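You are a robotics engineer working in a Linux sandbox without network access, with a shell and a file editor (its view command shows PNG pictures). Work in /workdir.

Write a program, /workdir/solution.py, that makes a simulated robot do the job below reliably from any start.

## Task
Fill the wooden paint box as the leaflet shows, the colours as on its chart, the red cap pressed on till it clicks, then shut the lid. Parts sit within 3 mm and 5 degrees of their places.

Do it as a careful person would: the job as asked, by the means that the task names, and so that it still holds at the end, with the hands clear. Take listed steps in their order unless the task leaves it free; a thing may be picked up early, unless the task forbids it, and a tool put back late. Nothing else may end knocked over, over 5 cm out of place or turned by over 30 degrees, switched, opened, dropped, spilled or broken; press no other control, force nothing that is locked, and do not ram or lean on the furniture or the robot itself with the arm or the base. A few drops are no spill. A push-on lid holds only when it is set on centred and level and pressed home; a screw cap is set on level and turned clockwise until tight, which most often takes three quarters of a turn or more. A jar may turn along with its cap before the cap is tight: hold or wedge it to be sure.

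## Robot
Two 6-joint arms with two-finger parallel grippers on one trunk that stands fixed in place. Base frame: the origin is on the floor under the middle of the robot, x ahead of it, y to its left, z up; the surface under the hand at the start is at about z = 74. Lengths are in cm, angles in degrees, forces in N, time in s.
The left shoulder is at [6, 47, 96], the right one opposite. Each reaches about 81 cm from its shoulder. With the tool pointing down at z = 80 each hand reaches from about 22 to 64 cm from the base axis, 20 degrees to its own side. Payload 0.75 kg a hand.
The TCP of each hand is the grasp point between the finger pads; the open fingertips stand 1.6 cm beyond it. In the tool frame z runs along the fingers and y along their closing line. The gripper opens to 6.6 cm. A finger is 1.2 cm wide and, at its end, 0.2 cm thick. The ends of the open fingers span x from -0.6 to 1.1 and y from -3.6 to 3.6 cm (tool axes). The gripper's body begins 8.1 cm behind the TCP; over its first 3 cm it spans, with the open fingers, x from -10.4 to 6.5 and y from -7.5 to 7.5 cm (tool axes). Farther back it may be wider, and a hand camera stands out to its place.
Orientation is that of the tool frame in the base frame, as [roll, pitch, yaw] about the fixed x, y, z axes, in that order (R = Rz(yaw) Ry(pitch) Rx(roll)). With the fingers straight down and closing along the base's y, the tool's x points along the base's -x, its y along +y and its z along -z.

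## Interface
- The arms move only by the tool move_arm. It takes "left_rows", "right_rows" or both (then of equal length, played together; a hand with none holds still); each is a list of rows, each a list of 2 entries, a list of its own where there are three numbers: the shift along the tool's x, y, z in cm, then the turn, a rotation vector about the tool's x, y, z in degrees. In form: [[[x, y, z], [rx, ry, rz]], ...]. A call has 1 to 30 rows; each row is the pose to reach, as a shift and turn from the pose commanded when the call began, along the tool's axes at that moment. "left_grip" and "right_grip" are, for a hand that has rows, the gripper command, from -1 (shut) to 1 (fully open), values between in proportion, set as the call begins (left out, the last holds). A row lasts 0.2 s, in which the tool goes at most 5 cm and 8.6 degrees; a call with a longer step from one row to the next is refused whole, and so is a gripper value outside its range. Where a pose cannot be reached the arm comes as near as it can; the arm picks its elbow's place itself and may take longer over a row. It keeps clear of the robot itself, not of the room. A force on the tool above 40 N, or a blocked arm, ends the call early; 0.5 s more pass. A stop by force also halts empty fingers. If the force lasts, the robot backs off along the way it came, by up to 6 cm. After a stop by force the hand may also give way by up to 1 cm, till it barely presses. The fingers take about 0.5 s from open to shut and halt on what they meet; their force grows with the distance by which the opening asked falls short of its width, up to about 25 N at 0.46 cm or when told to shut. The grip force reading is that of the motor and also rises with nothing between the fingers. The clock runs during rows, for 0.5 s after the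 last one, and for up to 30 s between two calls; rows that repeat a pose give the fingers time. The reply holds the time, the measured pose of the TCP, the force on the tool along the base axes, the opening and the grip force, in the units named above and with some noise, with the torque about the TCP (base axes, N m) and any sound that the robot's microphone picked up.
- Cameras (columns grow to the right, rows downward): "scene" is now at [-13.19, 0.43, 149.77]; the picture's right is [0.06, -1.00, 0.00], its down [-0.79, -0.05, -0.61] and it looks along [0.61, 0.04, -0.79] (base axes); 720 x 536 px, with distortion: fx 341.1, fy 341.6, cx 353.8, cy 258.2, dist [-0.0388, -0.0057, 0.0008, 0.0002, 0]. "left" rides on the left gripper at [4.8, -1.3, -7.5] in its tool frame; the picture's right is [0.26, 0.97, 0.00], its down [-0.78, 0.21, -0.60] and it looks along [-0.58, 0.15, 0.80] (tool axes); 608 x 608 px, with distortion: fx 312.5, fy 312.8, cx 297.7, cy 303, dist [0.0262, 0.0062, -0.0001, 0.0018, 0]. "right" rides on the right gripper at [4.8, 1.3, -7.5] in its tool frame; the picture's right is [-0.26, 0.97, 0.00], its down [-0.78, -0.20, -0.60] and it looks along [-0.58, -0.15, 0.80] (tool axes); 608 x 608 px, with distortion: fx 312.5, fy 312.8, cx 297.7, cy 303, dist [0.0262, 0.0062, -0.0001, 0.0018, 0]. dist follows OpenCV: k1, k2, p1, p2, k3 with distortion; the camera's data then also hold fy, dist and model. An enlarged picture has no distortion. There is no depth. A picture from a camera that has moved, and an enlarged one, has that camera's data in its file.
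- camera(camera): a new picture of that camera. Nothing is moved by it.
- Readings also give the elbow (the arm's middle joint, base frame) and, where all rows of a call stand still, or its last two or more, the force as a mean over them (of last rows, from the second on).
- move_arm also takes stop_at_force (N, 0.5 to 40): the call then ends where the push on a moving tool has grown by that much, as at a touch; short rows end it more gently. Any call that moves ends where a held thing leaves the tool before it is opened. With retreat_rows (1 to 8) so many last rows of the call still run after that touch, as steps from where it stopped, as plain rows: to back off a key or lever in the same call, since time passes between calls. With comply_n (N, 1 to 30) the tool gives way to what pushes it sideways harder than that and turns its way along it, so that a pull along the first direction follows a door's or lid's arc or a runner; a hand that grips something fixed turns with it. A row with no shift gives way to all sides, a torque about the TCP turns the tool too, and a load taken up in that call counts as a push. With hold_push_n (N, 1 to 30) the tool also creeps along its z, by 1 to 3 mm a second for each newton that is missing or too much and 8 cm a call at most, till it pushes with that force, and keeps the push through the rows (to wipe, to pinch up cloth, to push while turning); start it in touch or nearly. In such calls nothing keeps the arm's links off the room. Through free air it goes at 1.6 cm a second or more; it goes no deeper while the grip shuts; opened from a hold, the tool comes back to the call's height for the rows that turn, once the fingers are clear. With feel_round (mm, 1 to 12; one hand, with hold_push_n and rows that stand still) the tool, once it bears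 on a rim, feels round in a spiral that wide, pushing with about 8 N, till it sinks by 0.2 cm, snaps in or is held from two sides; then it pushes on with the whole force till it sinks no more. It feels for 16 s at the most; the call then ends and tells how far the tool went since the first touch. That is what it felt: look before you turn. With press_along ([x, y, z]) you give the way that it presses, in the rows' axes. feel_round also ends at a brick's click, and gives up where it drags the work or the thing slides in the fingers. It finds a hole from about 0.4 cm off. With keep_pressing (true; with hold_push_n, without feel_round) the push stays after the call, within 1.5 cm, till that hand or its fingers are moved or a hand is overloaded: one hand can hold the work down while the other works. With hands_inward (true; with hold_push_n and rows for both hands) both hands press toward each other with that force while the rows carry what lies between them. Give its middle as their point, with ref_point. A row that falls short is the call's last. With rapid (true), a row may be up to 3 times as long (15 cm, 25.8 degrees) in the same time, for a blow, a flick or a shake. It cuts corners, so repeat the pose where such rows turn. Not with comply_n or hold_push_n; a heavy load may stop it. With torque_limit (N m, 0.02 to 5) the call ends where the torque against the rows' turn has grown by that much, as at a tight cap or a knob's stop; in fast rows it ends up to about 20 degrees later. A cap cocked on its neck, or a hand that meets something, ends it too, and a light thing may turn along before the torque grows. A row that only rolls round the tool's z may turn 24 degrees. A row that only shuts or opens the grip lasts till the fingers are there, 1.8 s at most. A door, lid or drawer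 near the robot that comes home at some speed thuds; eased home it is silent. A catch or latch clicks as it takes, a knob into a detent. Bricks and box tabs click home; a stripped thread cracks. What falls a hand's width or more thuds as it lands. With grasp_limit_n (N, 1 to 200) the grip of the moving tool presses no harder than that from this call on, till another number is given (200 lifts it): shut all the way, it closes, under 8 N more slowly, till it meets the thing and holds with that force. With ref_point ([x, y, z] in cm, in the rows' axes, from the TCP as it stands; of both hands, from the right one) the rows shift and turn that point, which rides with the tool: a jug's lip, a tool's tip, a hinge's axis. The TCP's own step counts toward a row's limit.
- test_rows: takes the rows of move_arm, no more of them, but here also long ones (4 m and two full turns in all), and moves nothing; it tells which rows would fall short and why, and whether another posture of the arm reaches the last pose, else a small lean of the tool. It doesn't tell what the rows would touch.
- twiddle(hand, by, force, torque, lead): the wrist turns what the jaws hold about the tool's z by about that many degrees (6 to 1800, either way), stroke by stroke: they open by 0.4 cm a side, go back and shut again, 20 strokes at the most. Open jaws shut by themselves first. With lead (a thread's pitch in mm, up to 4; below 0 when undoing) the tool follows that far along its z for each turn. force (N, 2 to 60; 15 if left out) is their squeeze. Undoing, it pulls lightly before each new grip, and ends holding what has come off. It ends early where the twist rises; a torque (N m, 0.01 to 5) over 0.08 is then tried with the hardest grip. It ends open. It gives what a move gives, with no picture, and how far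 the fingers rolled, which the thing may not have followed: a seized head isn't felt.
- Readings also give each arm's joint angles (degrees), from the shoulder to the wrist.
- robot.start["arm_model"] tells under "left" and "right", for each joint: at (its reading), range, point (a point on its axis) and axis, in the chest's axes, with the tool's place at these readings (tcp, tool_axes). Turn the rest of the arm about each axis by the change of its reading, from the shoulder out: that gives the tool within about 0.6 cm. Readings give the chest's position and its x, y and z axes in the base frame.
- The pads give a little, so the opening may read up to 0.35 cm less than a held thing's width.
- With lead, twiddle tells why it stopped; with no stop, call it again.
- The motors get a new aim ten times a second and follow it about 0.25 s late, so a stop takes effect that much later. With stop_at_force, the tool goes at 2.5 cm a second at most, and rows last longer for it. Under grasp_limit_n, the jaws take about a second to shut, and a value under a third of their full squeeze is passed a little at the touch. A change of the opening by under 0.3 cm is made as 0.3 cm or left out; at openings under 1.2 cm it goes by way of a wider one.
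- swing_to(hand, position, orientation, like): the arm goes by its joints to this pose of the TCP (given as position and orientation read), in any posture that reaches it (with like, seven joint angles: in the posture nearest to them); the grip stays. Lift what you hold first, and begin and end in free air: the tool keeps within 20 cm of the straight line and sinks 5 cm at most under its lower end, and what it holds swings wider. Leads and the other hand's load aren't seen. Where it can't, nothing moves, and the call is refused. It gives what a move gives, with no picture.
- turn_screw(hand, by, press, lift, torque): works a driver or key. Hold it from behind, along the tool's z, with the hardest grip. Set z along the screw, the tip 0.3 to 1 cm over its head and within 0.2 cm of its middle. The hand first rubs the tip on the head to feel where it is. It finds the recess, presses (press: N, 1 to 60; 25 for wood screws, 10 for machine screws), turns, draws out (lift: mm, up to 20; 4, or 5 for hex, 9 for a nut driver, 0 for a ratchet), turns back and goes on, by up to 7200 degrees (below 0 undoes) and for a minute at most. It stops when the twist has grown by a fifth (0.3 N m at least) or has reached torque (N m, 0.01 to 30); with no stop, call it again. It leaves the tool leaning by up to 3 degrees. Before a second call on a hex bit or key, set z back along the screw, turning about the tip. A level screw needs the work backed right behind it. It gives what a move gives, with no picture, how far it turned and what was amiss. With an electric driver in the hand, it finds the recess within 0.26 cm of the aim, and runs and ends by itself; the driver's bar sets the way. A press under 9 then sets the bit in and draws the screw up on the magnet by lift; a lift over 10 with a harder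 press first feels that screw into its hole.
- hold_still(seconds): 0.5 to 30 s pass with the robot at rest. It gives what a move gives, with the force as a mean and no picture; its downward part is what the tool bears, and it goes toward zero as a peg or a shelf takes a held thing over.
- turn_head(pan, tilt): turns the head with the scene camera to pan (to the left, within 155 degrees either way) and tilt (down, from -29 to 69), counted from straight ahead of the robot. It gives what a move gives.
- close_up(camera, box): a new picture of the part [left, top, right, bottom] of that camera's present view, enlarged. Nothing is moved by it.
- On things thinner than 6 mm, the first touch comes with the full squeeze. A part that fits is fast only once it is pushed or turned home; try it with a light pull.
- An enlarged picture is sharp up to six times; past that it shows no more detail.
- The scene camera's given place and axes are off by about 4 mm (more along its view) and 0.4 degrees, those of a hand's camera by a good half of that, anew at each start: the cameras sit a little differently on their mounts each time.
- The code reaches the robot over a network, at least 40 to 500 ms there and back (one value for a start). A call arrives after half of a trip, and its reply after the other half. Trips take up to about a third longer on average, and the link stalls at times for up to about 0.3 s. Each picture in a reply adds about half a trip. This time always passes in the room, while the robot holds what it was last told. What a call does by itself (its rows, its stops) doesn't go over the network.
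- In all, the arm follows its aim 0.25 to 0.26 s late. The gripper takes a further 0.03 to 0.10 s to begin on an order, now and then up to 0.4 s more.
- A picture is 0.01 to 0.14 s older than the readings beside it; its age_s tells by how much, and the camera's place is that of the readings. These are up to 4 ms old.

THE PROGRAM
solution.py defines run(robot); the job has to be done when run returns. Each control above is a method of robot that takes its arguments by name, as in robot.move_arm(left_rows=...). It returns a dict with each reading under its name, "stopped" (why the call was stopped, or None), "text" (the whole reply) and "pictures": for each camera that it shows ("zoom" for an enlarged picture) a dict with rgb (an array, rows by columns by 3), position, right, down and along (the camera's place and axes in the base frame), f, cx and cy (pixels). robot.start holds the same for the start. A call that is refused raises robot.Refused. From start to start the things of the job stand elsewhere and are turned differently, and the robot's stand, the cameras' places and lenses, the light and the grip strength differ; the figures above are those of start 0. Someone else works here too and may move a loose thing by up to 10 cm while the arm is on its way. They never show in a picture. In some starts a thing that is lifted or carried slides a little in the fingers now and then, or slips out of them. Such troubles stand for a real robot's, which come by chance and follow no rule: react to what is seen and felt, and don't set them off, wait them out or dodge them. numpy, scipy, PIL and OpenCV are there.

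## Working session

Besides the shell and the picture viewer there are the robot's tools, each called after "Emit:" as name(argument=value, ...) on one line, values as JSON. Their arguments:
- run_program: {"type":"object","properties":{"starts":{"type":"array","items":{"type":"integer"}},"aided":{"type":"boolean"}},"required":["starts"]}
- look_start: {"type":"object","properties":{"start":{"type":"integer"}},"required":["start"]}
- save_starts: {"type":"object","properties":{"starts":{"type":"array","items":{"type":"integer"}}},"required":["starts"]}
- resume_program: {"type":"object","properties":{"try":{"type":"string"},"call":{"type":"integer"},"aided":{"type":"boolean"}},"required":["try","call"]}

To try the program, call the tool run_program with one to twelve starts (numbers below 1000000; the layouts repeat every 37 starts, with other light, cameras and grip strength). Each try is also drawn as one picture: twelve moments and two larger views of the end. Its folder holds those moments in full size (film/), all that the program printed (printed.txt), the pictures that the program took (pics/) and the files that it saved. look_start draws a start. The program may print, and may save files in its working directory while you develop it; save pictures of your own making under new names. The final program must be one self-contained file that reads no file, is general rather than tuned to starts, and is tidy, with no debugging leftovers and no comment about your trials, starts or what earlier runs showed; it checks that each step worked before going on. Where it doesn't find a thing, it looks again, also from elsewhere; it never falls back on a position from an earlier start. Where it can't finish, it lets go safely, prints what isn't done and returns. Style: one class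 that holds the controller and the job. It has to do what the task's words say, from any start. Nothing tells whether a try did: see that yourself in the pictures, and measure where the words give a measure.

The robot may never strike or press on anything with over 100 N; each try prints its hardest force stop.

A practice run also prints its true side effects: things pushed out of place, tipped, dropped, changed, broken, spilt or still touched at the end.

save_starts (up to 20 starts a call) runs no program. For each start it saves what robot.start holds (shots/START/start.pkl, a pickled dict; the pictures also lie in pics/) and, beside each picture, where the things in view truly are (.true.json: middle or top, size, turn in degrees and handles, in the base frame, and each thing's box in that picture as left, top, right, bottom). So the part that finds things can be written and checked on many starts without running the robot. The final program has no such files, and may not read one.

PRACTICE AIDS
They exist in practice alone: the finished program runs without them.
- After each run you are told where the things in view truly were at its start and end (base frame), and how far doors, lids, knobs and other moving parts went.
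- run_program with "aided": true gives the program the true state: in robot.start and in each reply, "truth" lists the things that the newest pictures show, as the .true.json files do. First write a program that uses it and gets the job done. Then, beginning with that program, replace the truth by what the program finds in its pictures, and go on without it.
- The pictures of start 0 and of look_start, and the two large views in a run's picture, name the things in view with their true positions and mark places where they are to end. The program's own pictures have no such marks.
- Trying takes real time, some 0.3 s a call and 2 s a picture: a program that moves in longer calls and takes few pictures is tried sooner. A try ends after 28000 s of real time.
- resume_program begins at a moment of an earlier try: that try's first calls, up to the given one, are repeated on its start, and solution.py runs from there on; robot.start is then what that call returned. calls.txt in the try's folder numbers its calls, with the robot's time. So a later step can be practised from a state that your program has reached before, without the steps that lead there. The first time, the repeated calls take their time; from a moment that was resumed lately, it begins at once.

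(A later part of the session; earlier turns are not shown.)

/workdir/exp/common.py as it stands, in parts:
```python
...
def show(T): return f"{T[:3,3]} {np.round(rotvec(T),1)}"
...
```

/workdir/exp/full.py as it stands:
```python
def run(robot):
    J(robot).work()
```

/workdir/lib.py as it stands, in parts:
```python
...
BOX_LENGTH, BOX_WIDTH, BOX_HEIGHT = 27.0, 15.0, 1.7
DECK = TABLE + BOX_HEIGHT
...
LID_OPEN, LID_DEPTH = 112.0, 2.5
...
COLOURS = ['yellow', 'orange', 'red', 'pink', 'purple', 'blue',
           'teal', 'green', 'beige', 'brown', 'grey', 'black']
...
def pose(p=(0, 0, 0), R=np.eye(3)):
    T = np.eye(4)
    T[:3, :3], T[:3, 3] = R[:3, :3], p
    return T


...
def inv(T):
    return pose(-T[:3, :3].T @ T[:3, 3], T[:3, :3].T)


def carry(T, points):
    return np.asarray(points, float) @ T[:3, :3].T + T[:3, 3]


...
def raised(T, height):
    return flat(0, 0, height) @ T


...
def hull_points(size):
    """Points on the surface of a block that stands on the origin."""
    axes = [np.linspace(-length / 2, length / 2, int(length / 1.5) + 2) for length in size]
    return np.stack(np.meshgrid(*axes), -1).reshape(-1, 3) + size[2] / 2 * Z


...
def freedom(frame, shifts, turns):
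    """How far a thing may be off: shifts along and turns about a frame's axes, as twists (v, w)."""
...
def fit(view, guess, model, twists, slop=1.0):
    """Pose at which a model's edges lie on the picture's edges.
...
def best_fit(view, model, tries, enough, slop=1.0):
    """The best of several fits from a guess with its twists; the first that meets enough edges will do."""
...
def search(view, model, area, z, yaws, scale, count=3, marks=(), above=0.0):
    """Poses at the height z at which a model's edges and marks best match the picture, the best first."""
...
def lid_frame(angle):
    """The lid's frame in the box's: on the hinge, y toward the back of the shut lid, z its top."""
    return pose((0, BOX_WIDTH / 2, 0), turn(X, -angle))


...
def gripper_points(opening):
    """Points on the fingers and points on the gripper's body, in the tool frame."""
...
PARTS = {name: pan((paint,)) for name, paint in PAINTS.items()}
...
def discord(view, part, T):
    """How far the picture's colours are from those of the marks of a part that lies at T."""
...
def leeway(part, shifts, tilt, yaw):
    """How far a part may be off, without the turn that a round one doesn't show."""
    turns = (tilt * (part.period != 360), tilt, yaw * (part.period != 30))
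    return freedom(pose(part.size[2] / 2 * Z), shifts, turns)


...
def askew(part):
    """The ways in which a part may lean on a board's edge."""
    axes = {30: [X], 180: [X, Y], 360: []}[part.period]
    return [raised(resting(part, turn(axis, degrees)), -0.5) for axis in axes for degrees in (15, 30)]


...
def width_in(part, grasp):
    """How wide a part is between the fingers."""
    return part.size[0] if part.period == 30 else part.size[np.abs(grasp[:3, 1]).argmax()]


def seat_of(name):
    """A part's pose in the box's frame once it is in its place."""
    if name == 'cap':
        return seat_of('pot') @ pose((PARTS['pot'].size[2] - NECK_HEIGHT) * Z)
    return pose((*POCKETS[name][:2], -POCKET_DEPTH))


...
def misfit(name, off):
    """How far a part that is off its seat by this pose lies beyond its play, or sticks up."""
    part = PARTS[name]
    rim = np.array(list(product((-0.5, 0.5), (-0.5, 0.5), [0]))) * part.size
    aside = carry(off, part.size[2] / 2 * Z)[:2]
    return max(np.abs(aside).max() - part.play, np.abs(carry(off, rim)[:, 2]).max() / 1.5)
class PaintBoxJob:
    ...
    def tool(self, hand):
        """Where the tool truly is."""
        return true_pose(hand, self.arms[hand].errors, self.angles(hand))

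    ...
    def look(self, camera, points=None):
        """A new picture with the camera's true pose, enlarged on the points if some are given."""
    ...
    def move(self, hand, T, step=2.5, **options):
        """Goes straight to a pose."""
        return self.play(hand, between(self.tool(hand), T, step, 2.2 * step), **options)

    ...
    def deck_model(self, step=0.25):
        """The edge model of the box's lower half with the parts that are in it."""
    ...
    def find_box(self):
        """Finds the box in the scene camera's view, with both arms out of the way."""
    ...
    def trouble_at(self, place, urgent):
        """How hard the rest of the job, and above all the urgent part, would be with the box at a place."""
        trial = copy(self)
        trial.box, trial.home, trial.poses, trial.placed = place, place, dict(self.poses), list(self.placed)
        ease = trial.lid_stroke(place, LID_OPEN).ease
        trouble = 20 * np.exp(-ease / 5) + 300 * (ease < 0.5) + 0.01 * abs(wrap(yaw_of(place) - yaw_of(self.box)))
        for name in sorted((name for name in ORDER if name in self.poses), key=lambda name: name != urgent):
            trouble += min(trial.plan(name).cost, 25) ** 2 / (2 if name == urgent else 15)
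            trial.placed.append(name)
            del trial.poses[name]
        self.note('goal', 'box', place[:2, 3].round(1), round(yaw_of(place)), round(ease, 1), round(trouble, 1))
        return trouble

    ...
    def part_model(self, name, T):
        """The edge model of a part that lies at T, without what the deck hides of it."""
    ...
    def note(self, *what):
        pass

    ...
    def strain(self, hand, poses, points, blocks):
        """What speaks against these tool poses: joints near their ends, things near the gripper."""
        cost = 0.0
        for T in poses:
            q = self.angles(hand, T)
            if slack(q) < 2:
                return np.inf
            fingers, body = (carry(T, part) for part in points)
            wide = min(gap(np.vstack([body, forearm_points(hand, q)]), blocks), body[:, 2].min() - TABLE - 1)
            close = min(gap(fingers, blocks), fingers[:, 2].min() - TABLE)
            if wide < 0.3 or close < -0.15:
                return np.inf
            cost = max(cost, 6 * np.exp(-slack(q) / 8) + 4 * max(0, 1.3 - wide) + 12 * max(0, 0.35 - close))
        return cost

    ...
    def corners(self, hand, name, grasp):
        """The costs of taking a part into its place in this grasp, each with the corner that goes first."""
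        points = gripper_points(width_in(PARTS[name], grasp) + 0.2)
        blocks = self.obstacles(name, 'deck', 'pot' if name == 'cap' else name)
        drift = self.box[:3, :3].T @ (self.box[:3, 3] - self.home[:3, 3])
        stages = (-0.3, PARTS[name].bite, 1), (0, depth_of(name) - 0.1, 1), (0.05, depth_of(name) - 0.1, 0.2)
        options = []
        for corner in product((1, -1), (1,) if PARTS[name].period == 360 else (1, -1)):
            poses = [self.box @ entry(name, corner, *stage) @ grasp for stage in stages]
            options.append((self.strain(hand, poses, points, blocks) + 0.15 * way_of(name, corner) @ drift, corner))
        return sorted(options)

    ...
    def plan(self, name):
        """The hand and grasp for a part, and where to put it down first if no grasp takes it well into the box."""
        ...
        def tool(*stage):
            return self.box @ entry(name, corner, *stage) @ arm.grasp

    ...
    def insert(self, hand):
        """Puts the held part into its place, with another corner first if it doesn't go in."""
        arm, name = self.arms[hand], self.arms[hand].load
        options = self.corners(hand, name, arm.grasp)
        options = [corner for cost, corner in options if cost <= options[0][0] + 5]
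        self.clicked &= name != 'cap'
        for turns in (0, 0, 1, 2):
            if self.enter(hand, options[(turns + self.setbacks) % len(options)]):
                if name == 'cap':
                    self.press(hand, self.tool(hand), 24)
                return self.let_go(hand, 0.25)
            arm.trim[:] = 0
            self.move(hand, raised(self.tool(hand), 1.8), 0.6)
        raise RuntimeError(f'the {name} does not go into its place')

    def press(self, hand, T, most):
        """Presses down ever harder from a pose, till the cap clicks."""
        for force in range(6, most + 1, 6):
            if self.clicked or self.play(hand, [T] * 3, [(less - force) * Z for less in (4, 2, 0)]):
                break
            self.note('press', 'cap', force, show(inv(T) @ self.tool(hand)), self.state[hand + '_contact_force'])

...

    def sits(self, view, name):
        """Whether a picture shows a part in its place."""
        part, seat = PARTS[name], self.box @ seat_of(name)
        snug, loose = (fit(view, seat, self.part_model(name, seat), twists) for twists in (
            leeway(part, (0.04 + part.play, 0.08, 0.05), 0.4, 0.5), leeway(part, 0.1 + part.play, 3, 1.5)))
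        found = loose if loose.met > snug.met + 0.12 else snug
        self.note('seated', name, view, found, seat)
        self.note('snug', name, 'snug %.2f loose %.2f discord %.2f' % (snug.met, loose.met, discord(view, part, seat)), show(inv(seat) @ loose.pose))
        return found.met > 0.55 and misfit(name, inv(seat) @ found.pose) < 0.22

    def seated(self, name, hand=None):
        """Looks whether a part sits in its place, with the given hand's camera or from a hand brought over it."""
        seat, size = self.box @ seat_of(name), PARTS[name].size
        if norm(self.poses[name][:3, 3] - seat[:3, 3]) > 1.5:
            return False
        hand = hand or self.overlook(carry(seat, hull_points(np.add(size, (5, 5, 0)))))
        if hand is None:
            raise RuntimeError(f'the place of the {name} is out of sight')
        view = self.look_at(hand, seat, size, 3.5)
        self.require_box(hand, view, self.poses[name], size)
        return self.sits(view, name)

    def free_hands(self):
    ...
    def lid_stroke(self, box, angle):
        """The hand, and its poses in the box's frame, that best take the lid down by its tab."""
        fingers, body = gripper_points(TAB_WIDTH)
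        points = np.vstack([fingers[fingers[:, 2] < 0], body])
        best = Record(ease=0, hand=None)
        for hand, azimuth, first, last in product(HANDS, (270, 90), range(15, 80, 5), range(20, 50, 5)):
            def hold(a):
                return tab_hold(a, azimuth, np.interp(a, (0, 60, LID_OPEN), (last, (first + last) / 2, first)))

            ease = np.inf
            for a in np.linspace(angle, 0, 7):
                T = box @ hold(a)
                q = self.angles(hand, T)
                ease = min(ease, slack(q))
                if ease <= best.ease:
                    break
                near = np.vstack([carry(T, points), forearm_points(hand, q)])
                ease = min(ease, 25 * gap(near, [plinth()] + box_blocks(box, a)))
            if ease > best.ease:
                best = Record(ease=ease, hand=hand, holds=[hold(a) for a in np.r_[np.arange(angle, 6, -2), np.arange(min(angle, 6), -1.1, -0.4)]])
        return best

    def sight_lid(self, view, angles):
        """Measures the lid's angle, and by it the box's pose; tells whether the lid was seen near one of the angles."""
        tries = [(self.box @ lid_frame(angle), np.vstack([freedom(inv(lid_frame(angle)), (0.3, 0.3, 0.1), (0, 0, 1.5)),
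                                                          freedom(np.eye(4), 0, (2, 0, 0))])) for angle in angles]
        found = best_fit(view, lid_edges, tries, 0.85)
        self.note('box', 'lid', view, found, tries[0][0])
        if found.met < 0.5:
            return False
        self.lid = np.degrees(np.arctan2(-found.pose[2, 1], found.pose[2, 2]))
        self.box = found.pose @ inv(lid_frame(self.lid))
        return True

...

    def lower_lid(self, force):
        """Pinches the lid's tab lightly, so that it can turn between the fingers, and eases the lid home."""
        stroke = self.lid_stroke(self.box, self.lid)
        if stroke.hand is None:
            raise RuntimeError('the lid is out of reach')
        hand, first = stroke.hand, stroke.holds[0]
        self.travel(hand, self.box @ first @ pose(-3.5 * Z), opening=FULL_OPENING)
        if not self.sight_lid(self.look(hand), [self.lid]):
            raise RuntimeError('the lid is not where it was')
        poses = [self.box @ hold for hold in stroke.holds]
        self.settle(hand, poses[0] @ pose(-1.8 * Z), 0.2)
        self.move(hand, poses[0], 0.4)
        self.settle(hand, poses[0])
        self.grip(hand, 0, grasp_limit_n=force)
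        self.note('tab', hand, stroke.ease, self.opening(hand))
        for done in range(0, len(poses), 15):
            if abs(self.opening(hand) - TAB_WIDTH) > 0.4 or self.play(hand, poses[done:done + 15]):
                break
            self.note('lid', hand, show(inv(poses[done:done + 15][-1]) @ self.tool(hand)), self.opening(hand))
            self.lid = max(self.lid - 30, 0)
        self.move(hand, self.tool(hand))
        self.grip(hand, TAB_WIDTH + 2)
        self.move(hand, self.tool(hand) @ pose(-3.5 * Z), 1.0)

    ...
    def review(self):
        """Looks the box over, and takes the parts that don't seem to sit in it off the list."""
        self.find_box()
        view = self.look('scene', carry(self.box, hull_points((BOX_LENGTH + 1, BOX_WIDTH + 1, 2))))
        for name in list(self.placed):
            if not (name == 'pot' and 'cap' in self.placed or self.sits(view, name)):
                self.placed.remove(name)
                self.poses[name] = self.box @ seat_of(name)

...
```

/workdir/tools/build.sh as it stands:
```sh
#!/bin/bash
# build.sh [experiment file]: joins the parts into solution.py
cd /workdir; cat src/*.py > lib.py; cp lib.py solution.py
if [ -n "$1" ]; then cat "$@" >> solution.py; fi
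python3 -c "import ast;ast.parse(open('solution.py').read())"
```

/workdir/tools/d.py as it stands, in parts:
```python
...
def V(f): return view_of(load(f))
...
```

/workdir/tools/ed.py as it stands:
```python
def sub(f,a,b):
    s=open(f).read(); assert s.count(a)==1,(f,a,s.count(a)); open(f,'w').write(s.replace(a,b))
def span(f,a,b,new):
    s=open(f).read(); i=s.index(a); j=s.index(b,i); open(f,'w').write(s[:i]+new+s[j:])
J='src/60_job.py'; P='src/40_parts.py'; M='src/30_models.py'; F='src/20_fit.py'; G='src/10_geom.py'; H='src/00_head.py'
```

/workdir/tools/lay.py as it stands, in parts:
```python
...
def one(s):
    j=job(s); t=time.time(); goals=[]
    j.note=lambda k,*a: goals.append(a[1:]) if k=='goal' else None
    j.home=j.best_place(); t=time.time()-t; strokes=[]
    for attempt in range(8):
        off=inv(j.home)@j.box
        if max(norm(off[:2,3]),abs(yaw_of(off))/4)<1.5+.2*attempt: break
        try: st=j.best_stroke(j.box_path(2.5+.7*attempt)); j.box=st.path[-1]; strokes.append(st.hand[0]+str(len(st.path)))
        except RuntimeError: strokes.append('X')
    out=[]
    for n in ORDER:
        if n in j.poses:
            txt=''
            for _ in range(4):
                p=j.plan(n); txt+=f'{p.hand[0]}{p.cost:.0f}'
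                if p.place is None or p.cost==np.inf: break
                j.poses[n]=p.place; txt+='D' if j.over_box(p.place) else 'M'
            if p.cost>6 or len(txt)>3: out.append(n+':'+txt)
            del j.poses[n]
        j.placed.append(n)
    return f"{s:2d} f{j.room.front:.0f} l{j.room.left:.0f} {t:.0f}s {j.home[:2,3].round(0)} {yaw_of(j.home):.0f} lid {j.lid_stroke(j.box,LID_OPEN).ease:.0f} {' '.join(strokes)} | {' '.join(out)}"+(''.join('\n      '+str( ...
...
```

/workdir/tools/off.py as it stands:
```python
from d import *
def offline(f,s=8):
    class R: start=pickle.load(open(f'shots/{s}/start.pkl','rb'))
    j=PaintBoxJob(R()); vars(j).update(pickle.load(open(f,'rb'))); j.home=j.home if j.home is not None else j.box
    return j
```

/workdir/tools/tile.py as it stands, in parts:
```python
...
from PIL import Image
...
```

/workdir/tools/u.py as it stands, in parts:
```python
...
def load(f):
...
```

```bash
cd /workdir && python3 tools/tile.py view/a.png 3 0.6 runs/030_start110/pics/705_zoom.png runs/030_start110/pics/833_zoom.png runs/033_start157/pics/658_zoom.png; grep -E " pad " runs/030_start110/log.txt | cut -c1-150;  awk '$1>900 && $1<1040' runs/033_start157/log.txt | grep -E "blue|black|grey" | cut -c1-150 | head -30
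```

```text
 994.4 #627 PLAN pad right az 180 lean -0 cost -0.4 stage None
1006.1 #631 sight pad [ 0.49  0.01 -0.28] [ 0.1  0.6 -0.2] met 0.94 n 176 disc 0.07 
1008.6 #634 sight pad [ 0.02 -0.01 -0.03] [-0.1  0.2 -0. ] met 0.95 n 180 disc 0.06 
1011.0 #636 grip pad [-0.04 -0.03  0.01] [-0.1  0.1 -0. ]
1019.6 #641 load pad [-0.17  0.19  0.06] [-0.3  0.8 -0.3] met 0.78 n 116 disc 0.18 tilt 16
1020.9 #642 over pad (1, 1) corner [-0.46 -0.26  0.28] rot [-8.3 12.2  0.3] F [1.2, 1.1, 3.1] w 3.46 q [ 32.  33.  99.  19.  49. 115.] trim [-0.05 -0.
1024.8 #646 settled pad (1, 1) corner [-0.5  -0.29 -0.37] rot [-8.2 12.4  0.2] F [0.2, 2.0, 2.5] w 3.46 q [ 32.  33.  99.  20.  48. 115.] trim [-0.17 
1026.1 #647 pushed pad (1, 1) corner [ 0.1   0.05 -0.38] rot [-8.  11.7  0.6] F [-4.9, 1.2, 3.8] w 3.49 q [ 32.  33.  99.  19.  48. 114.] trim [-0.17 
1027.5 #648 sunk pad (1, 1) corner [ 0.29  0.32 -0.76] rot [-7.6 11.5  0.9] F [0.0, 4.8, 7.7] w 3.46 q [ 31.  34.  99.  18.  47. 114.] trim [-0.17  0.
1029.8 #649 seat pad (1, 1) corner [ 0.69  0.26 -0.91] rot [-0.3 -0.5 -0.3] F [-5.9, -7.4, 5.8] w 3.46 q [ 38.  34.  98.  -1.  48. 135.] trim [-0.17  
1035.6 #655 seated pad [ 0.17 -0.    0.05] [-0.   0.  -0.1] met 0.67 n 85 disc 0.09 
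1035.6 #655 snug pad snug 0.67 loose 0.72 discord 0.09 [0.1  0.07 0.19] [1.9 0.6 0.9]
1210.2 #780 seated pad [0.   0.05 0.01] [-0.   0.   0.2] met 0.89 n 85 disc 0.05 
1210.2 #780 snug pad snug 0.89 loose 0.90 discord 0.05 [-0.01  0.04  0.03] [0.1 0.4 0.3]
 902.7 #576 sight black [-0.4   0.2  -0.67] [-0.1  0.7  1.8] met 0.72 n 279 disc 0.09 
 905.8 #579 sight black [ 0.01 -0.04 -0.01] [-0.6  0.1  0.2] met 0.70 n 272 disc 0.10 
 910.5 #583 grip black [-0.03  0.04  0.  ] [-0.1  0.   0.3]
 924.0 #589 load black [-0.03  0.01 -0.14] [0.2 0.8 0.1] met 0.60 n 190 disc 0.11 
 932.3 #595 PLAN black right az 180 lean -0 cost 0.9 stage None
 944.2 #599 sight black [0.14 0.17 0.03] [0.  0.3 0.4] met 0.84 n 281 disc 0.08 
 946.9 #602 sight black [-0.    0.02  0.02] [-0.  -0.6 -0. ] met 0.68 n 229 disc 0.08 
 949.7 #604 grip black [0.05 0.12 0.03] [-0.2  0.2 -0. ]
 955.9 #609 load black [ 0.01  0.   -0.  ] [-0.1 -0.5  0. ] met 0.87 n 272 disc 0.08 tilt 11
 957.4 #610 over black (1, 1) corner [-0.34 -0.3   0.35] rot [-6.1  9.6  0.1] F [-7.8, -5.6, 2.7] w 3.7 q [ 40.  36.  91.  16.  52. 126.] trim [ 0.01 
 958.9 #611 settled black (1, 1) corner [-0.29 -0.21 -0.29] rot [-6.   9.5  0.1] F [-3.7, -3.4, 3.5] w 3.7 q [ 40.  37.  91.  16.  52. 126.] trim [ 0.
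 960.2 #612 pushed black (1, 1) corner [-0.01 -0.08 -0.47] rot [-5.7  9.2  0.7] F [-4.6, 3.2, 0.8] w 3.7 q [ 40.  37.  91.  16.  51. 125.] trim [ 0.01
 961.7 #613 sunk black (1, 1) corner [-0.05 -0.04 -0.81] rot [-5.7  9.1  1.1] F [-9.7, 0.7, 7.0] w 3.7 q [ 40.  37.  91.  16.  51. 124.] trim [ 0.01 -
 963.9 #614 seat black (1, 1) corner [ 0.06  0.04 -0.78] rot [ 0.1 -0.1  0.7] F [-8.0, -7.6, 7.2] w 3.7 q [ 45.  39.  88.   2.  54. 139.] trim [ 0.01 
 969.8 #620 seated black [-0.04  0.02 -0.03] [ 0.1  0.3 -0.1] met 0.98 n 309 disc 0.08 
 969.8 #620 snug black snug 0.98 loose 0.99 discord 0.08 [-0.05  0.03 -0.02] [0.4 0.6 0. ]
```

View /workdir/view/a.png

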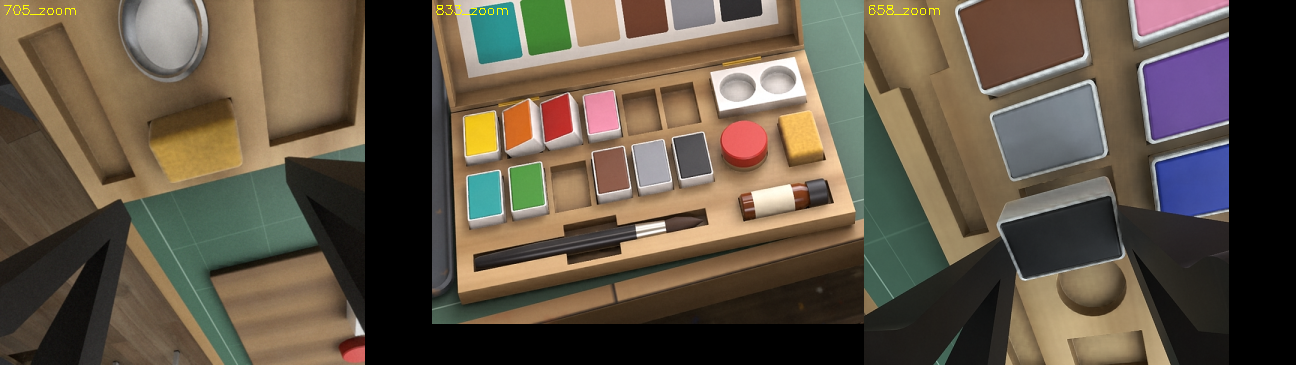

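```bash
cd /workdir && python3 - <<'E'
import sys; sys.path.insert(0,'tools')
from ed import *
sub(J,"4 * max(0, 1.3 - wide) + 12 * max(0, 0.35 - close))","4 * max(0, 1.3 - wide) + np.interp(close, (-0.15, 0.2, 0.35), (22, 1.8, 0)))")
span(J,"    def sits(self","    def seated(self",'''    def sits(self, view, name, least):
        """Whether a picture shows a part in its place, with at least this share of its edges, rather than askew."""
        part, seat = PARTS[name], self.box @ seat_of(name)
        snug, *loose = (fit(view, seat, self.part_model(name, seat), leeway(part, *offs)) for offs in (
            ((0.04 + part.play, 0.08, 0.05), 0.4, 0.5), (0.1 + part.play, 3, 1.5), (0.15 + part.play, 10, 2)))
        found = max([snug] + [other for other in loose if other.met > snug.met + 0.1], key=lambda option: option.met)
        self.note('seated', name, view, found, seat)
        self.note('snug', name, 'snug %.2f loose %.2f discord %.2f' % (snug.met, found.met, discord(view, part, seat)), show(inv(seat) @ found.pose))
        return found.met > least and misfit(name, inv(seat) @ found.pose) < 0.22

''')
sub(J,"        return self.sits(view, name)\n","        return self.sits(view, name, 0.52)\n")
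sub(J,"or self.sits(view, name)):","or self.sits(view, name, 0.65)):")
span(J,"    def sight_lid(self","    def lower_lid(self",'''    def sight_lid(self, view, angles, off):
        """Measures the lid's angle, and by it the box's pose; tells whether the lid was seen near one of the angles."""
        tries = [(self.box @ lid_frame(angle), np.vstack([freedom(inv(lid_frame(angle)), (off, off, off / 3), (0, 0, 5 * off)),
                                                          freedom(np.eye(4), 0, (2, 0, 0))])) for angle in angles]
        found = best_fit(view, lid_edges, tries, 0.85)
        self.note('box', 'lid', view, found, tries[0][0])
        if found.met < 0.5:
            return False
        self.lid = np.degrees(np.arctan2(-found.pose[2, 1], found.pose[2, 2]))
        self.box = found.pose @ inv(lid_frame(self.lid))
        return True

    def find_lid(self):
        """Finds how far the lid is open; it stands high as long as the deck shows."""
        try:
            self.find_box()
            angles, off = np.arange(28, LID_OPEN + 1, 4), 0.05
        except RuntimeError:
            angles, off = np.arange(0, 45, 4), 0.4
        view = self.look('scene', carry(self.box, hull_points((BOX_LENGTH + 3, BOX_WIDTH + 10, BOX_WIDTH))))
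        if not self.sight_lid(view, angles, off):
            self.lid = np.clip(self.lid, angles[1], angles[-1])
        self.note('lid', 'angle', self.lid, show(self.box))

''')
sub(J,"self.sight_lid(self.look(hand), [self.lid])","self.sight_lid(self.look(hand), [self.lid], 0.25)")
sub(J,"best = Record(ease=ease, hand=hand, holds=[hold(a) for a in np.r_[np.arange(angle, 6, -2), np.arange(min(angle, 6), -1.1, -0.4)]])",
"""angles = np.r_[np.arange(angle, 10, -2), np.arange(min(angle, 10), -1.1, -0.4)]
                best = Record(ease=ease, hand=hand, angles=angles, holds=[hold(a) for a in angles])""")
sub(J,"            self.lid = max(self.lid - 30, 0)\n","            self.lid = max(stroke.angles[done:done + 15][-1], 0)\n")
E
tools/build.sh; export OMP_NUM_THREADS=1 OPENBLAS_NUM_THREADS=1; cat > /tmp/t.py <<'E'
import sys; sys.path.insert(0,'/workdir/tools')
from off import *
for run in ('033_start145','033_start144','033_start157','030_start114'):
    st=sorted(glob.glob(f'runs/{run}/state_*'),key=lambda f:int(f.split('state_')[1].split('_')[0]))[-1]
    j=offline(st); box=j.box
    fs=[f[:-5] for f in sorted(glob.glob(f'runs/{run}/pics/*_zoom.json')) if json.load(open(f))['position'][2]>140]
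    for f in fs[-3 if run[-3:]=='145' else -1:]:
        view=V(f); area=(25,70,-24,20); j.box=box
        gs=search(view,j.deck_model(.7),area,DECK,np.arange(0,360,3),4)
        fits=[fit(view,g.pose,j.deck_model(),freedom(np.eye(4),(.3,.3,0),(0,0,2))) for g in gs]
        b=max(fits,key=lambda x:x.count); print(f,'deck met %.2f n %d'%(b.met,b.count),show(b.pose))
        j.note=lambda k,n,v,fo,g: print('   met %.2f'%fo.met,end=' ')
        if b.met>.45: j.box=b.pose; j.sight_lid(view,np.arange(28,113,4),.05)
        else: j.sight_lid(view,np.arange(0,45,4),.4)
        print('lid %.1f'%j.lid,show(j.box))
E
python3 /tmp/t.py
```

```text
runs/033_start145/pics/935_zoom deck met 0.76 n 884 [38.91 -8.56 75.7 ] rot [ -0.    -0.   -92.87]
   met 0.60 lid 54.6 [38.99 -8.58 75.71] rot [  0.01   0.01 -92.73]
runs/033_start145/pics/946_zoom deck met 0.76 n 888 [38.92 -8.55 75.7 ] rot [ -0.    -0.   -92.87]
   met 0.61 lid 54.6 [38.99 -8.57 75.71] rot [  0.01   0.01 -92.75]
runs/033_start145/pics/966_zoom deck met 0.24 n 284 [42.51 -9.31 75.7 ] rot [ -0.    -0.   -92.12]
   met 0.78 lid 0.3 [40.87 -8.6  75.61] rot [ -0.41  -0.4  -92.49]
runs/033_start144/pics/757_zoom deck met 0.26 n 307 [49.56  1.43 75.7 ] rot [  -0.     -0.   -106.83]
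   met 0.70 lid 0.3 [48.07  1.71 75.24] rot [  -0.06   -0.04 -106.91]
runs/033_start157/pics/880_zoom deck met 0.24 n 277 [41.2  -9.06 75.7 ] rot [ -0.    -0.   -95.33]
   met 0.78 lid 0.4 [39.72 -9.26 75.31] rot [  0.2    0.18 -95.21]
runs/030_start114/pics/724_zoom deck met 0.25 n 299 [39.59  9.14 75.7 ] rot [ -0.    -0.   -95.27]
   met 0.85 lid 0.3 [38.04  9.34 75.68] rot [ -0.14  -0.12 -95.35]
```

```bash
cd /workdir && python3 - <<'E'
import sys; sys.path.insert(0,'tools')
from ed import *
sub('tools/lay.py',"if p.place is None or p.cost==np.inf: break","if p.place is None and n in COLOURS and n not in ('yellow','teal') and abs(p.grasp[0,1])>.5: txt+='-CROSS'\n                if p.place is None or p.cost==np.inf: break")
E
export OMP_NUM_THREADS=1 OPENBLAS_NUM_THREADS=1; (time timeout 570 python3 tools/lay.py 5 12 13 20 24 25 33 36 9 34 16 28 2 3) 2>&1 | cut -c1-220
```

```text
 5 f38 l17 18s [47. -1.] -110 lid 5 r25 r8 | orange:l8-CROSS red:l8-CROSS pink:l10-CROSS purple:l11Dr4 blue:l8Dr3 beige:l9-CROSS grey:l6 black:l8Dr4
12 f36 l16 19s [45.  1.] -95 lid 12 l17 l12 | orange:l6-CROSS blue:l8Dr4 beige:l10
13 f35 l12 21s [44. -3.] -95 lid 15 r12 | orange:l11-CROSS red:l6 pink:l7 purple:l7Dr2 blue:l7Dr2 beige:l10
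20 f36 l16 20s [45. -2.] -110 lid 11 l30 | orange:l8-CROSS red:l8-CROSS pink:l8Dr4 purple:l6Dr2 blue:l6Dr2 beige:l8-CROSS
24 f36 l16 19s [45. -2.] -110 lid 10 r10 | orange:l7-CROSS red:l8-CROSS pink:l8Dr4 purple:l7Dr2 blue:l6Dr2 beige:l8-CROSS
25 f35 l13 20s [44. -5.] -110 lid 16 r20 | orange:l9-CROSS red:l9Dr4 pink:l7Dr2 purple:l7Dr2 blue:l7Dr1 beige:l9-CROSS grey:l6Dr1 black:l6Dr1
33 f40 l17 20s [49. -1.] -110 lid 2 l22 l13 | orange:l11-CROSS red:l9-CROSS pink:l12-CROSS purple:l11Dr6 blue:l9Dr4 beige:l9-CROSS grey:l8-CROSS black:l9-CROSS dish:r6
36 f34 l6 19s [ 44. -14.] -95 lid 23 r4 | yellow:l8 orange:l9Dr2 red:l8Dr1 pink:l6Dr1 purple:l6Dr1 blue:l8Dr1 beige:l13Dr1 brown:l6Dr1 grey:l7Dr1 black:l6Dr1
 9 f25 l6 22s [ 40. -10.] -95 lid 13 r32 | orange:l6Dr2 red:l6Dr1 pink:l5Dr1 purple:l6Dr1 blue:l5Dr1 grey:l5Dr1 black:l5Dr1
34 f26 l6 23s [40. -9.] -95 lid 13 r4 | orange:l6Dr2 red:l5Dr2 pink:l5Dr1 purple:l5Dr1 blue:l5Dr1 grey:l5Dr1 black:l5Dr1
16 f35 l18 20s [44.  3.] -95 lid 14 r25 l8 | blue:l8 beige:l6 dish:r6
28 f37 l22 20s [46.  2.] -95 lid 12 l21 l8 | orange:l6-CROSS blue:l9Dr5 beige:l6-CROSS dish:r7
 2 f31 l18 24s [40.  3.] -95 lid 14 l8 | 
 3 f30 l27 25s [40.  8.] -95 lid 13 l24 | dish:r6 brush:r6

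real	3m4.941s
user	5m59.990s
sys	0m0.131s
```

```bash
cd /workdir && python3 - <<'E'
import sys; sys.path.insert(0,'tools')
from ed import *
sub(J,"points = gripper_points(width_in(PARTS[name], grasp) + 0.2)","points = gripper_points(width_in(PARTS[name], grasp) + 0.8)")
E
tools/build.sh; export OMP_NUM_THREADS=1 OPENBLAS_NUM_THREADS=1; (time timeout 570 python3 tools/lay.py 5 12 13 20 25 33 28 0) 2>&1 | cut -c1-220
```

```text
 5 f38 l17 24s [47.  2.] -95 lid 9 r25 r7 | orange:l7 purple:l10 blue:l11Dr6 beige:linf dish:r9
12 f36 l16 22s [45.  1.] -95 lid 12 l17 l12 | orange:l8Dl3 blue:l8Dr4 beige:l10
13 f35 l12 24s [44. -8.] -95 lid 20 r13 | orange:l12Dr5 red:l8Dr3 pink:l6Dr3 purple:l6Dr2 blue:l7Dr2 beige:l11 grey:l7 black:l7Dr3
20 f36 l16 24s [45. -4.] -95 lid 15 r27 | orange:l16Dr12 red:l8 pink:l8Dr3 purple:l7Dr2 blue:l7Dr2 beige:l9Dl3 black:l6
25 f35 l13 26s [44. -7.] -95 lid 19 r22 | orange:l13Dr7 red:l9Dr4 pink:l7Dr3 purple:l7Dr3 blue:l7Dr2 beige:l11Dr2 grey:l7 black:l7Dr3
33 f40 l17 34s [49.  2.] -95 lid 7 l24 l14 | orange:l12 red:l7 pink:l8 purple:l13 blue:l14Dr9 beige:linf dish:linf
28 f37 l22 24s [46.  2.] -95 lid 12 l21 l8 | orange:l8Dl3 blue:l9Dr5 beige:l6Dl1 dish:r7
 0 f25 l18 24s [40.  3.] -95 lid 13 l35 | 

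real	2m10.567s
user	4m8.366s
sys	0m0.131s
```

```bash
cd /workdir && python3 - <<'E'
import sys; sys.path.insert(0,'tools')
from ed import *
sub(J,"points = gripper_points(width_in(PARTS[name], grasp) + 0.8)","points = gripper_points(width_in(PARTS[name], grasp) + 0.3)")
sub(J,"min(trial.plan(name).cost, 25) ** 2","min(trial.plan(name).cost, 35) ** 2")
sub(J,"""                    self.press(hand, self.tool(hand), 24)
""","""                    self.press(hand, self.tool(hand), 24)
                elif name in COLOURS and width_in(PARTS[name], arm.grasp) < 3:
                    # Between two pans the fingers have room to open only near the top.
                    self.move(hand, raised(self.tool(hand), 0.3), 0.15)
                    self.note('stage', name, hand, 'lifted', options[0])
""")
E
tools/build.sh exp/common.py exp/full.py; export OMP_NUM_THREADS=1 OPENBLAS_NUM_THREADS=1; (time timeout 570 python3 tools/lay.py 5 12 13 20 25 33 28 24) 2>&1 | cut -c1-220
```

```text
 5 f38 l17 23s [47. -3.] -95 lid 11 r28 | orange:l12-CROSS red:l13-CROSS pink:l13Dr7 purple:l11Dr4 blue:l9Dr3 beige:l11Dl3 black:l8
12 f36 l16 22s [45.  1.] -95 lid 12 l17 l12 | orange:l8Dl3 blue:l8Dr4 beige:l10
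13 f35 l12 26s [44. -3.] -95 lid 15 r12 | orange:l14-CROSS red:l6 pink:l7 purple:l7Dr2 blue:l7Dr2 beige:l10
20 f36 l16 23s [45. -4.] -95 lid 15 r27 | orange:l12-CROSS red:l8 pink:l8Dr3 purple:l7Dr2 blue:l7Dr2 beige:l9Dl3 black:l6
25 f35 l13 23s [44. -5.] -110 lid 16 r20 | orange:l12-CROSS red:l9Dr4 pink:l7Dr2 purple:l7Dr2 blue:l7Dr1 beige:l10Dr2 grey:l6Dr1 black:l6Dr1
33 f40 l17 31s [49. -1.] -110 lid 2 l22 l13 | orange:l15-CROSS red:l13-CROSS pink:l14Dr10 purple:l11Dr6 blue:l9Dr4 beige:l13-CROSS grey:l8 black:l9Dr4 dish:r6
28 f37 l22 24s [46.  2.] -95 lid 12 l21 l8 | orange:l8Dl3 blue:l9Dr5 beige:l6Dl1 dish:r7
24 f36 l16 24s [45. -4.] -95 lid 15 r7 | orange:l11-CROSS red:l8 pink:l8Dr3 purple:l8Dr2 blue:l7Dr2 beige:l9Dl3 black:l6

real	2m10.366s
user	4m7.396s
sys	0m0.197s
```

Emit:
run_program(starts=[153,161,168,173,181,172])

```text
start 153: the program ran to its end; ended at 1167 s after 733 calls; force stops 0; side effects: none; picture: runs/034_start153/film.png
truly, at the start (base frame, cm): wooden paint box middle [53.2, -5.0, 74.8], turned 17.0 degrees; yellow paint pan middle [45.0, 20.1, 75.2], turned -89.0 degrees; orange paint pan middle [60.0, 39.2, 74.8], turned 178.0 degrees; red paint pan middle [58.8, 20.7, 75.2], turned -85.0 degrees; pink paint pan middle [37.2, 39.2, 74.8], turned -18.0 degrees; purple paint pan middle [68.2, 39.6, 74.8], turned -156.0 degrees; blue paint pan middle [65.2, 32.6, 75.2], turned -84.0 degrees; teal paint pan middle [51.7, 26.2, 75.2], turned -85.0 degrees; green paint pan middle [51.9, 20.4, 75.2], turned -87.0 degrees; beige paint pan middle [65.7, 21.0, 75.2], turned -83.0 degrees; brown paint pan middle [51.4, 32.0, 75.2], turned -87.0 degrees; grey paint pan middle [58.6, 26.5, 75.2], turned -81.0 degrees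; black paint pan middle [57.5, 31.5, 75.2], turned 34.0 degrees; mixing dish middle [50.0, -25.0, 75.6], turned -90.0 degrees; lifting pad middle [38.3, -35.1, 75.7], turned 22.0 degrees; water pot middle [55.4, -32.6, 75.8], turned 0.0 degrees
truly, at the end (base frame, cm): wooden paint box middle [44.4, 0.9, 74.8], turned -108.0 degrees
The paint box is filled and shut.

start 161: the program ran to its end; ended at 1190 s after 750 calls; force stops 0; side effects: none; picture: runs/034_start161/film.png
truly, at the start (base frame, cm): wooden paint box middle [57.2, -4.8, 74.8], turned -88.0 degrees; yellow paint pan middle [41.8, 15.4, 75.2], turned -91.0 degrees; orange paint pan middle [67.7, 34.2, 74.8], turned 135.0 degrees; red paint pan middle [55.6, 15.4, 75.2], turned -87.0 degrees; pink paint pan middle [41.8, 22.9, 75.2], turned 124.0 degrees; purple paint pan middle [55.5, 27.0, 75.2], turned -95.0 degrees; blue paint pan middle [62.4, 27.1, 75.2], turned -86.0 degrees; teal paint pan middle [49.6, 20.4, 75.2], turned 160.0 degrees; green paint pan middle [48.7, 15.4, 75.2], turned -89.0 degrees; beige paint pan middle [62.5, 15.5, 75.2], turned -85.0 degrees; brown paint pan middle [42.7, 28.4, 75.2], turned 8.0 degrees; grey paint pan middle [48.1, 26.9, 75.2], turned -150.0 degrees; black paint pan middle [47.9, 34.4, 74.8], turned 162.0 degrees; mixing dish middle [56.0, -40.5, 75.6], turned -92.0 degrees; lifting pad middle [38.7, -41.2, 75.7], turned 76.0 degrees; water pot middle [43.9, -33.9, 75.8], turned -104.0 degrees
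truly, at the end (base frame, cm): wooden paint box middle [43.3, -2.5, 74.8], turned -95.0 degrees; yellow paint pan middle [48.7, 8.3, 75.7], turned -96.0 degrees; orange paint pan middle [48.5, 5.4, 75.7], turned -96.0 degrees; red paint pan middle [48.2, 2.6, 75.7], turned -95.0 degrees; pink paint pan middle [47.9, -0.3, 75.7], turned -96.0 degrees; purple paint pan middle [47.6, -3.2, 75.7], turned -95.0 degrees; blue paint pan middle [47.4, -6.1, 75.7], turned -95.0 degrees; teal paint pan middle [43.5, 8.9, 75.7], turned -95.0 degrees; green paint pan middle [43.2, 6.0, 75.7], turned -95.0 degrees; beige paint pan middle [42.9, 3.1, 75.7], turned -95.0 degrees; brown paint pan middle [42.6, 0.2, 75.7], turned 84.0 degrees; grey paint pan middle [42.3, -2.7, 75.7], turned -96.0 degrees; black paint pan middle [42.0, -5.5, 75.7], turned -95.0 degrees; travel brush middle [38.2, 2.7, 75.5], turned 175.0 degrees; sundries board middle [52.5, -34.0, 74.8], turned -90.0 degrees; blue sieve middle [63.5, -62.7, 75.5], turned -120.0 degrees
The paint box is filled and shut.

start 168: the program ran to its end; ended at 1400 s after 782 calls; force stops 0; side effects: none; picture: runs/034_start168/film.png
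truly, at the start (base frame, cm): wooden paint box middle [55.2, 1.7, 74.8], turned -8.0 degrees; yellow paint pan middle [42.5, 20.5, 75.2], turned -96.0 degrees; orange paint pan middle [62.6, 31.3, 75.2], turned -34.0 degrees; red paint pan middle [56.2, 19.5, 75.2], turned -92.0 degrees; pink paint pan middle [42.9, 26.3, 75.2], turned -97.0 degrees; purple paint pan middle [39.6, 39.4, 74.8], turned -123.0 degrees; blue paint pan middle [59.9, 39.1, 74.8], turned -97.0 degrees; teal paint pan middle [49.8, 25.8, 75.2], turned -92.0 degrees; green paint pan middle [49.4, 20.0, 75.2], turned -94.0 degrees; beige paint pan middle [63.1, 19.0, 75.2], turned -90.0 degrees; brown paint pan middle [51.9, 30.8, 75.2], turned -160.0 degrees; grey paint pan middle [37.2, 32.2, 74.8], turned 177.0 degrees; black paint pan middle [43.3, 32.1, 75.2], turned -98.0 degrees; mixing dish middle [48.4, -44.7, 74.8], turned -102.0 degrees; lifting pad middle [32.4, -31.6, 75.4], turned -49.0 degrees; water pot middle [52.7, -33.6, 75.8], turned 143.0 degrees
truly, at the end (base frame, cm): wooden paint box middle [39.6, 2.3, 74.8], turned -97.0 degrees; blue sieve middle [58.5, -57.7, 75.5], turned -120.0 degrees; red sieve middle [58.5, -68.5, 75.5], turned -69.0 degrees
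The paint box is filled and shut.

start 173: the program ran to its end; ended at 1335 s after 914 calls; force stops 0; side effects: none; picture: runs/034_start173/film.png
truly, at the start (base frame, cm): wooden paint box middle [54.1, -7.7, 74.8], turned -166.0 degrees; yellow paint pan middle [42.2, 16.2, 75.2], turned -92.0 degrees; orange paint pan middle [62.9, 22.0, 75.2], turned -90.0 degrees; red paint pan middle [56.0, 16.2, 75.2], turned -88.0 degrees; pink paint pan middle [42.2, 22.0, 75.2], turned -93.0 degrees; purple paint pan middle [56.0, 27.8, 75.2], turned -95.0 degrees; blue paint pan middle [61.8, 29.7, 75.2], turned -60.0 degrees; teal paint pan middle [54.7, 22.5, 75.2], turned -23.0 degrees; green paint pan middle [49.1, 16.2, 75.2], turned -90.0 degrees; beige paint pan middle [62.9, 16.2, 75.2], turned -86.0 degrees; brown paint pan middle [49.1, 27.8, 75.2], turned -89.0 degrees; grey paint pan middle [55.6, 34.1, 74.8], turned -96.0 degrees; black paint pan middle [36.1, 24.1, 74.8], turned -173.0 degrees; mixing dish middle [51.6, -30.2, 75.6], turned 144.0 degrees; lifting pad middle [41.5, -36.3, 75.7], turned -155.0 degrees; water pot middle [57.7, -42.5, 75.8], turned -74.0 degrees
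truly, at the end (base frame, cm): wooden paint box middle [42.6, -2.2, 74.8], turned -96.0 degrees; yellow paint pan middle [48.2, 8.6, 75.7], turned -96.0 degrees; orange paint pan middle [47.9, 5.7, 75.7], turned -96.0 degrees; red paint pan middle [47.5, 2.8, 75.7], turned -96.0 degrees; pink paint pan middle [47.2, -0.1, 75.7], turned 84.0 degrees; purple paint pan middle [46.9, -2.9, 75.7], turned -96.0 degrees; blue paint pan middle [46.6, -5.8, 75.7], turned -96.0 degrees; teal paint pan middle [42.9, 9.2, 75.7], turned 84.0 degrees; green paint pan middle [42.6, 6.3, 75.7], turned -96.0 degrees; beige paint pan middle [42.4, 3.4, 75.7], turned -96.0 degrees; brown paint pan middle [42.0, 0.5, 75.7], turned -97.0 degrees; grey paint pan middle [41.7, -2.4, 75.7], turned -96.0 degrees
Trying again: the teal does not go into its place.
Trying again: the teal does not go into its place.
The paint box is filled and shut.

start 181: the program ran to its end; ended at 1584 s after 835 calls; force stops 0; side effects: none; picture: runs/034_start181/film.png
truly, at the start (base frame, cm): wooden paint box middle [58.3, -1.0, 74.8], turned 112.0 degrees; yellow paint pan middle [45.2, 20.5, 75.2], turned -91.0 degrees; orange paint pan middle [63.3, 26.8, 75.2], turned -180.0 degrees; red paint pan middle [59.0, 20.7, 75.2], turned -87.0 degrees; pink paint pan middle [44.4, 31.6, 75.2], turned -41.0 degrees; purple paint pan middle [58.8, 32.3, 75.2], turned -94.0 degrees; blue paint pan middle [65.7, 32.4, 75.2], turned -85.0 degrees; teal paint pan middle [50.7, 32.6, 75.2], turned -67.0 degrees; green paint pan middle [52.1, 20.6, 75.2], turned -89.0 degrees; beige paint pan middle [65.9, 20.8, 75.2], turned -85.0 degrees; brown paint pan middle [43.2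, 39.4, 74.8], turned -86.0 degrees; grey paint pan middle [58.9, 26.5, 75.2], turned -83.0 degrees; black paint pan middle [51.4, 39.3, 74.8], turned 166.0 degrees; mixing dish middle [55.0, -25.0, 75.6], turned -90.0 degrees; lifting pad middle [57.0, -39.9, 75.5], turned 166.0 degrees; water pot middle [60.4, -31.8, 75.8], turned -100.0 degrees
truly, at the end (base frame, cm): wooden paint box middle [49.5, -4.3, 74.8], turned -96.0 degrees
Trying again: the fingers did not get round the vial.
The paint box is filled and shut.

start 172: the program ran to its end; ended at 1352 s after 742 calls; force stops 0; side effects: none; picture: runs/034_start172/film.png
truly, at the start (base frame, cm): wooden paint box middle [49.6, -1.5, 74.8], turned -86.0 degrees; yellow paint pan middle [42.4, 20.5, 75.2], turned -95.0 degrees; orange paint pan middle [63.4, 25.1, 75.2], turned -93.0 degrees; red paint pan middle [56.2, 19.7, 75.2], turned -91.0 degrees; pink paint pan middle [41.2, 27.0, 75.2], turned 46.0 degrees; purple paint pan middle [60.9, 31.5, 75.2], turned 44.0 degrees; blue paint pan middle [52.0, 38.8, 74.8], turned -90.0 degrees; teal paint pan middle [47.7, 27.7, 75.2], turned 79.0 degrees; green paint pan middle [49.3, 20.1, 75.2], turned -93.0 degrees; beige paint pan middle [63.1, 19.3, 75.2], turned -89.0 degrees; brown paint pan middle [50.3, 32.8, 75.2], turned 63.0 degrees; grey paint pan middle [56.5, 25.5, 75.2], turned -87.0 degrees; black paint pan middle [43.1, 32.0, 75.2], turned -97.0 degrees; mixing dish middle [57.7, -39.3, 75.5], turned -35.0 degrees; lifting pad middle [48.8, -44.7, 74.9], turned 11.0 degrees; water pot middle [44.8, -33.5, 75.8], turned 147.0 degrees
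truly, at the end (base frame, cm): wooden paint box middle [43.4, -2.6, 74.8], turned -98.0 degrees; yellow paint pan middle [49.3, 8.0, 75.7], turned 82.0 degrees; pink paint pan middle [48.1, -0.7, 75.7], turned 82.0 degrees; purple paint pan middle [47.7, -3.5, 75.7], turned -98.0 degrees; blue paint pan middle [47.3, -6.4, 75.7], turned -98.0 degrees; teal paint pan middle [44.1, 8.7, 75.7], turned 82.0 degrees; green paint pan middle [43.7, 5.9, 75.7], turned -98.0 degrees; brown paint pan middle [42.9, 0.1, 75.7], turned -99.0 degrees; black paint pan middle [42.0, -5.7, 75.7], turned 82.0 degrees
The paint box is filled and shut.
```

```bash
cd /workdir; ls; ls runs | tail -12; wc -l src/*.py exp/*.py; cat tools/build.sh
```

```text
exp
lib.py
pics
runs
shots
solution.py
src
start0
tools
view
031_start34
032_start36
033_start144
033_start145
033_start147
033_start157
034_start153
034_start161
034_start168
034_start172
034_start173
034_start181
    52 src/00_head.py
   184 src/10_geom.py
   279 src/20_fit.py
   111 src/30_models.py
   253 src/40_parts.py
  1089 src/60_job.py
    26 exp/arm.py
    41 exp/base.py
     1 exp/blob.py
    60 exp/common.py
    13 exp/e10.py
    29 exp/e11.py
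    14 exp/e12.py
    14 exp/e13.py
    11 exp/e14.py
    11 exp/e15.py
     4 exp/e16.py
     6 exp/e17.py
    14 exp/e18.py
    15 exp/e19.py
    21 exp/e2.py
    17 exp/e20.py
    17 exp/e3.py
    33 exp/e4.py
    26 exp/e5.py
    28 exp/e6.py
    24 exp/e7.py
    10 exp/e8.py
    21 exp/e9.py
     2 exp/full.py
  2426 total
#!/bin/bash
# build.sh [experiment file]: joins the parts into solution.py
cd /workdir; cat src/*.py > lib.py; cp lib.py solution.py
if [ -n "$1" ]; then cat "$@" >> solution.py; fi
python3 -c "import ast;ast.parse(open('solution.py').read())"
```

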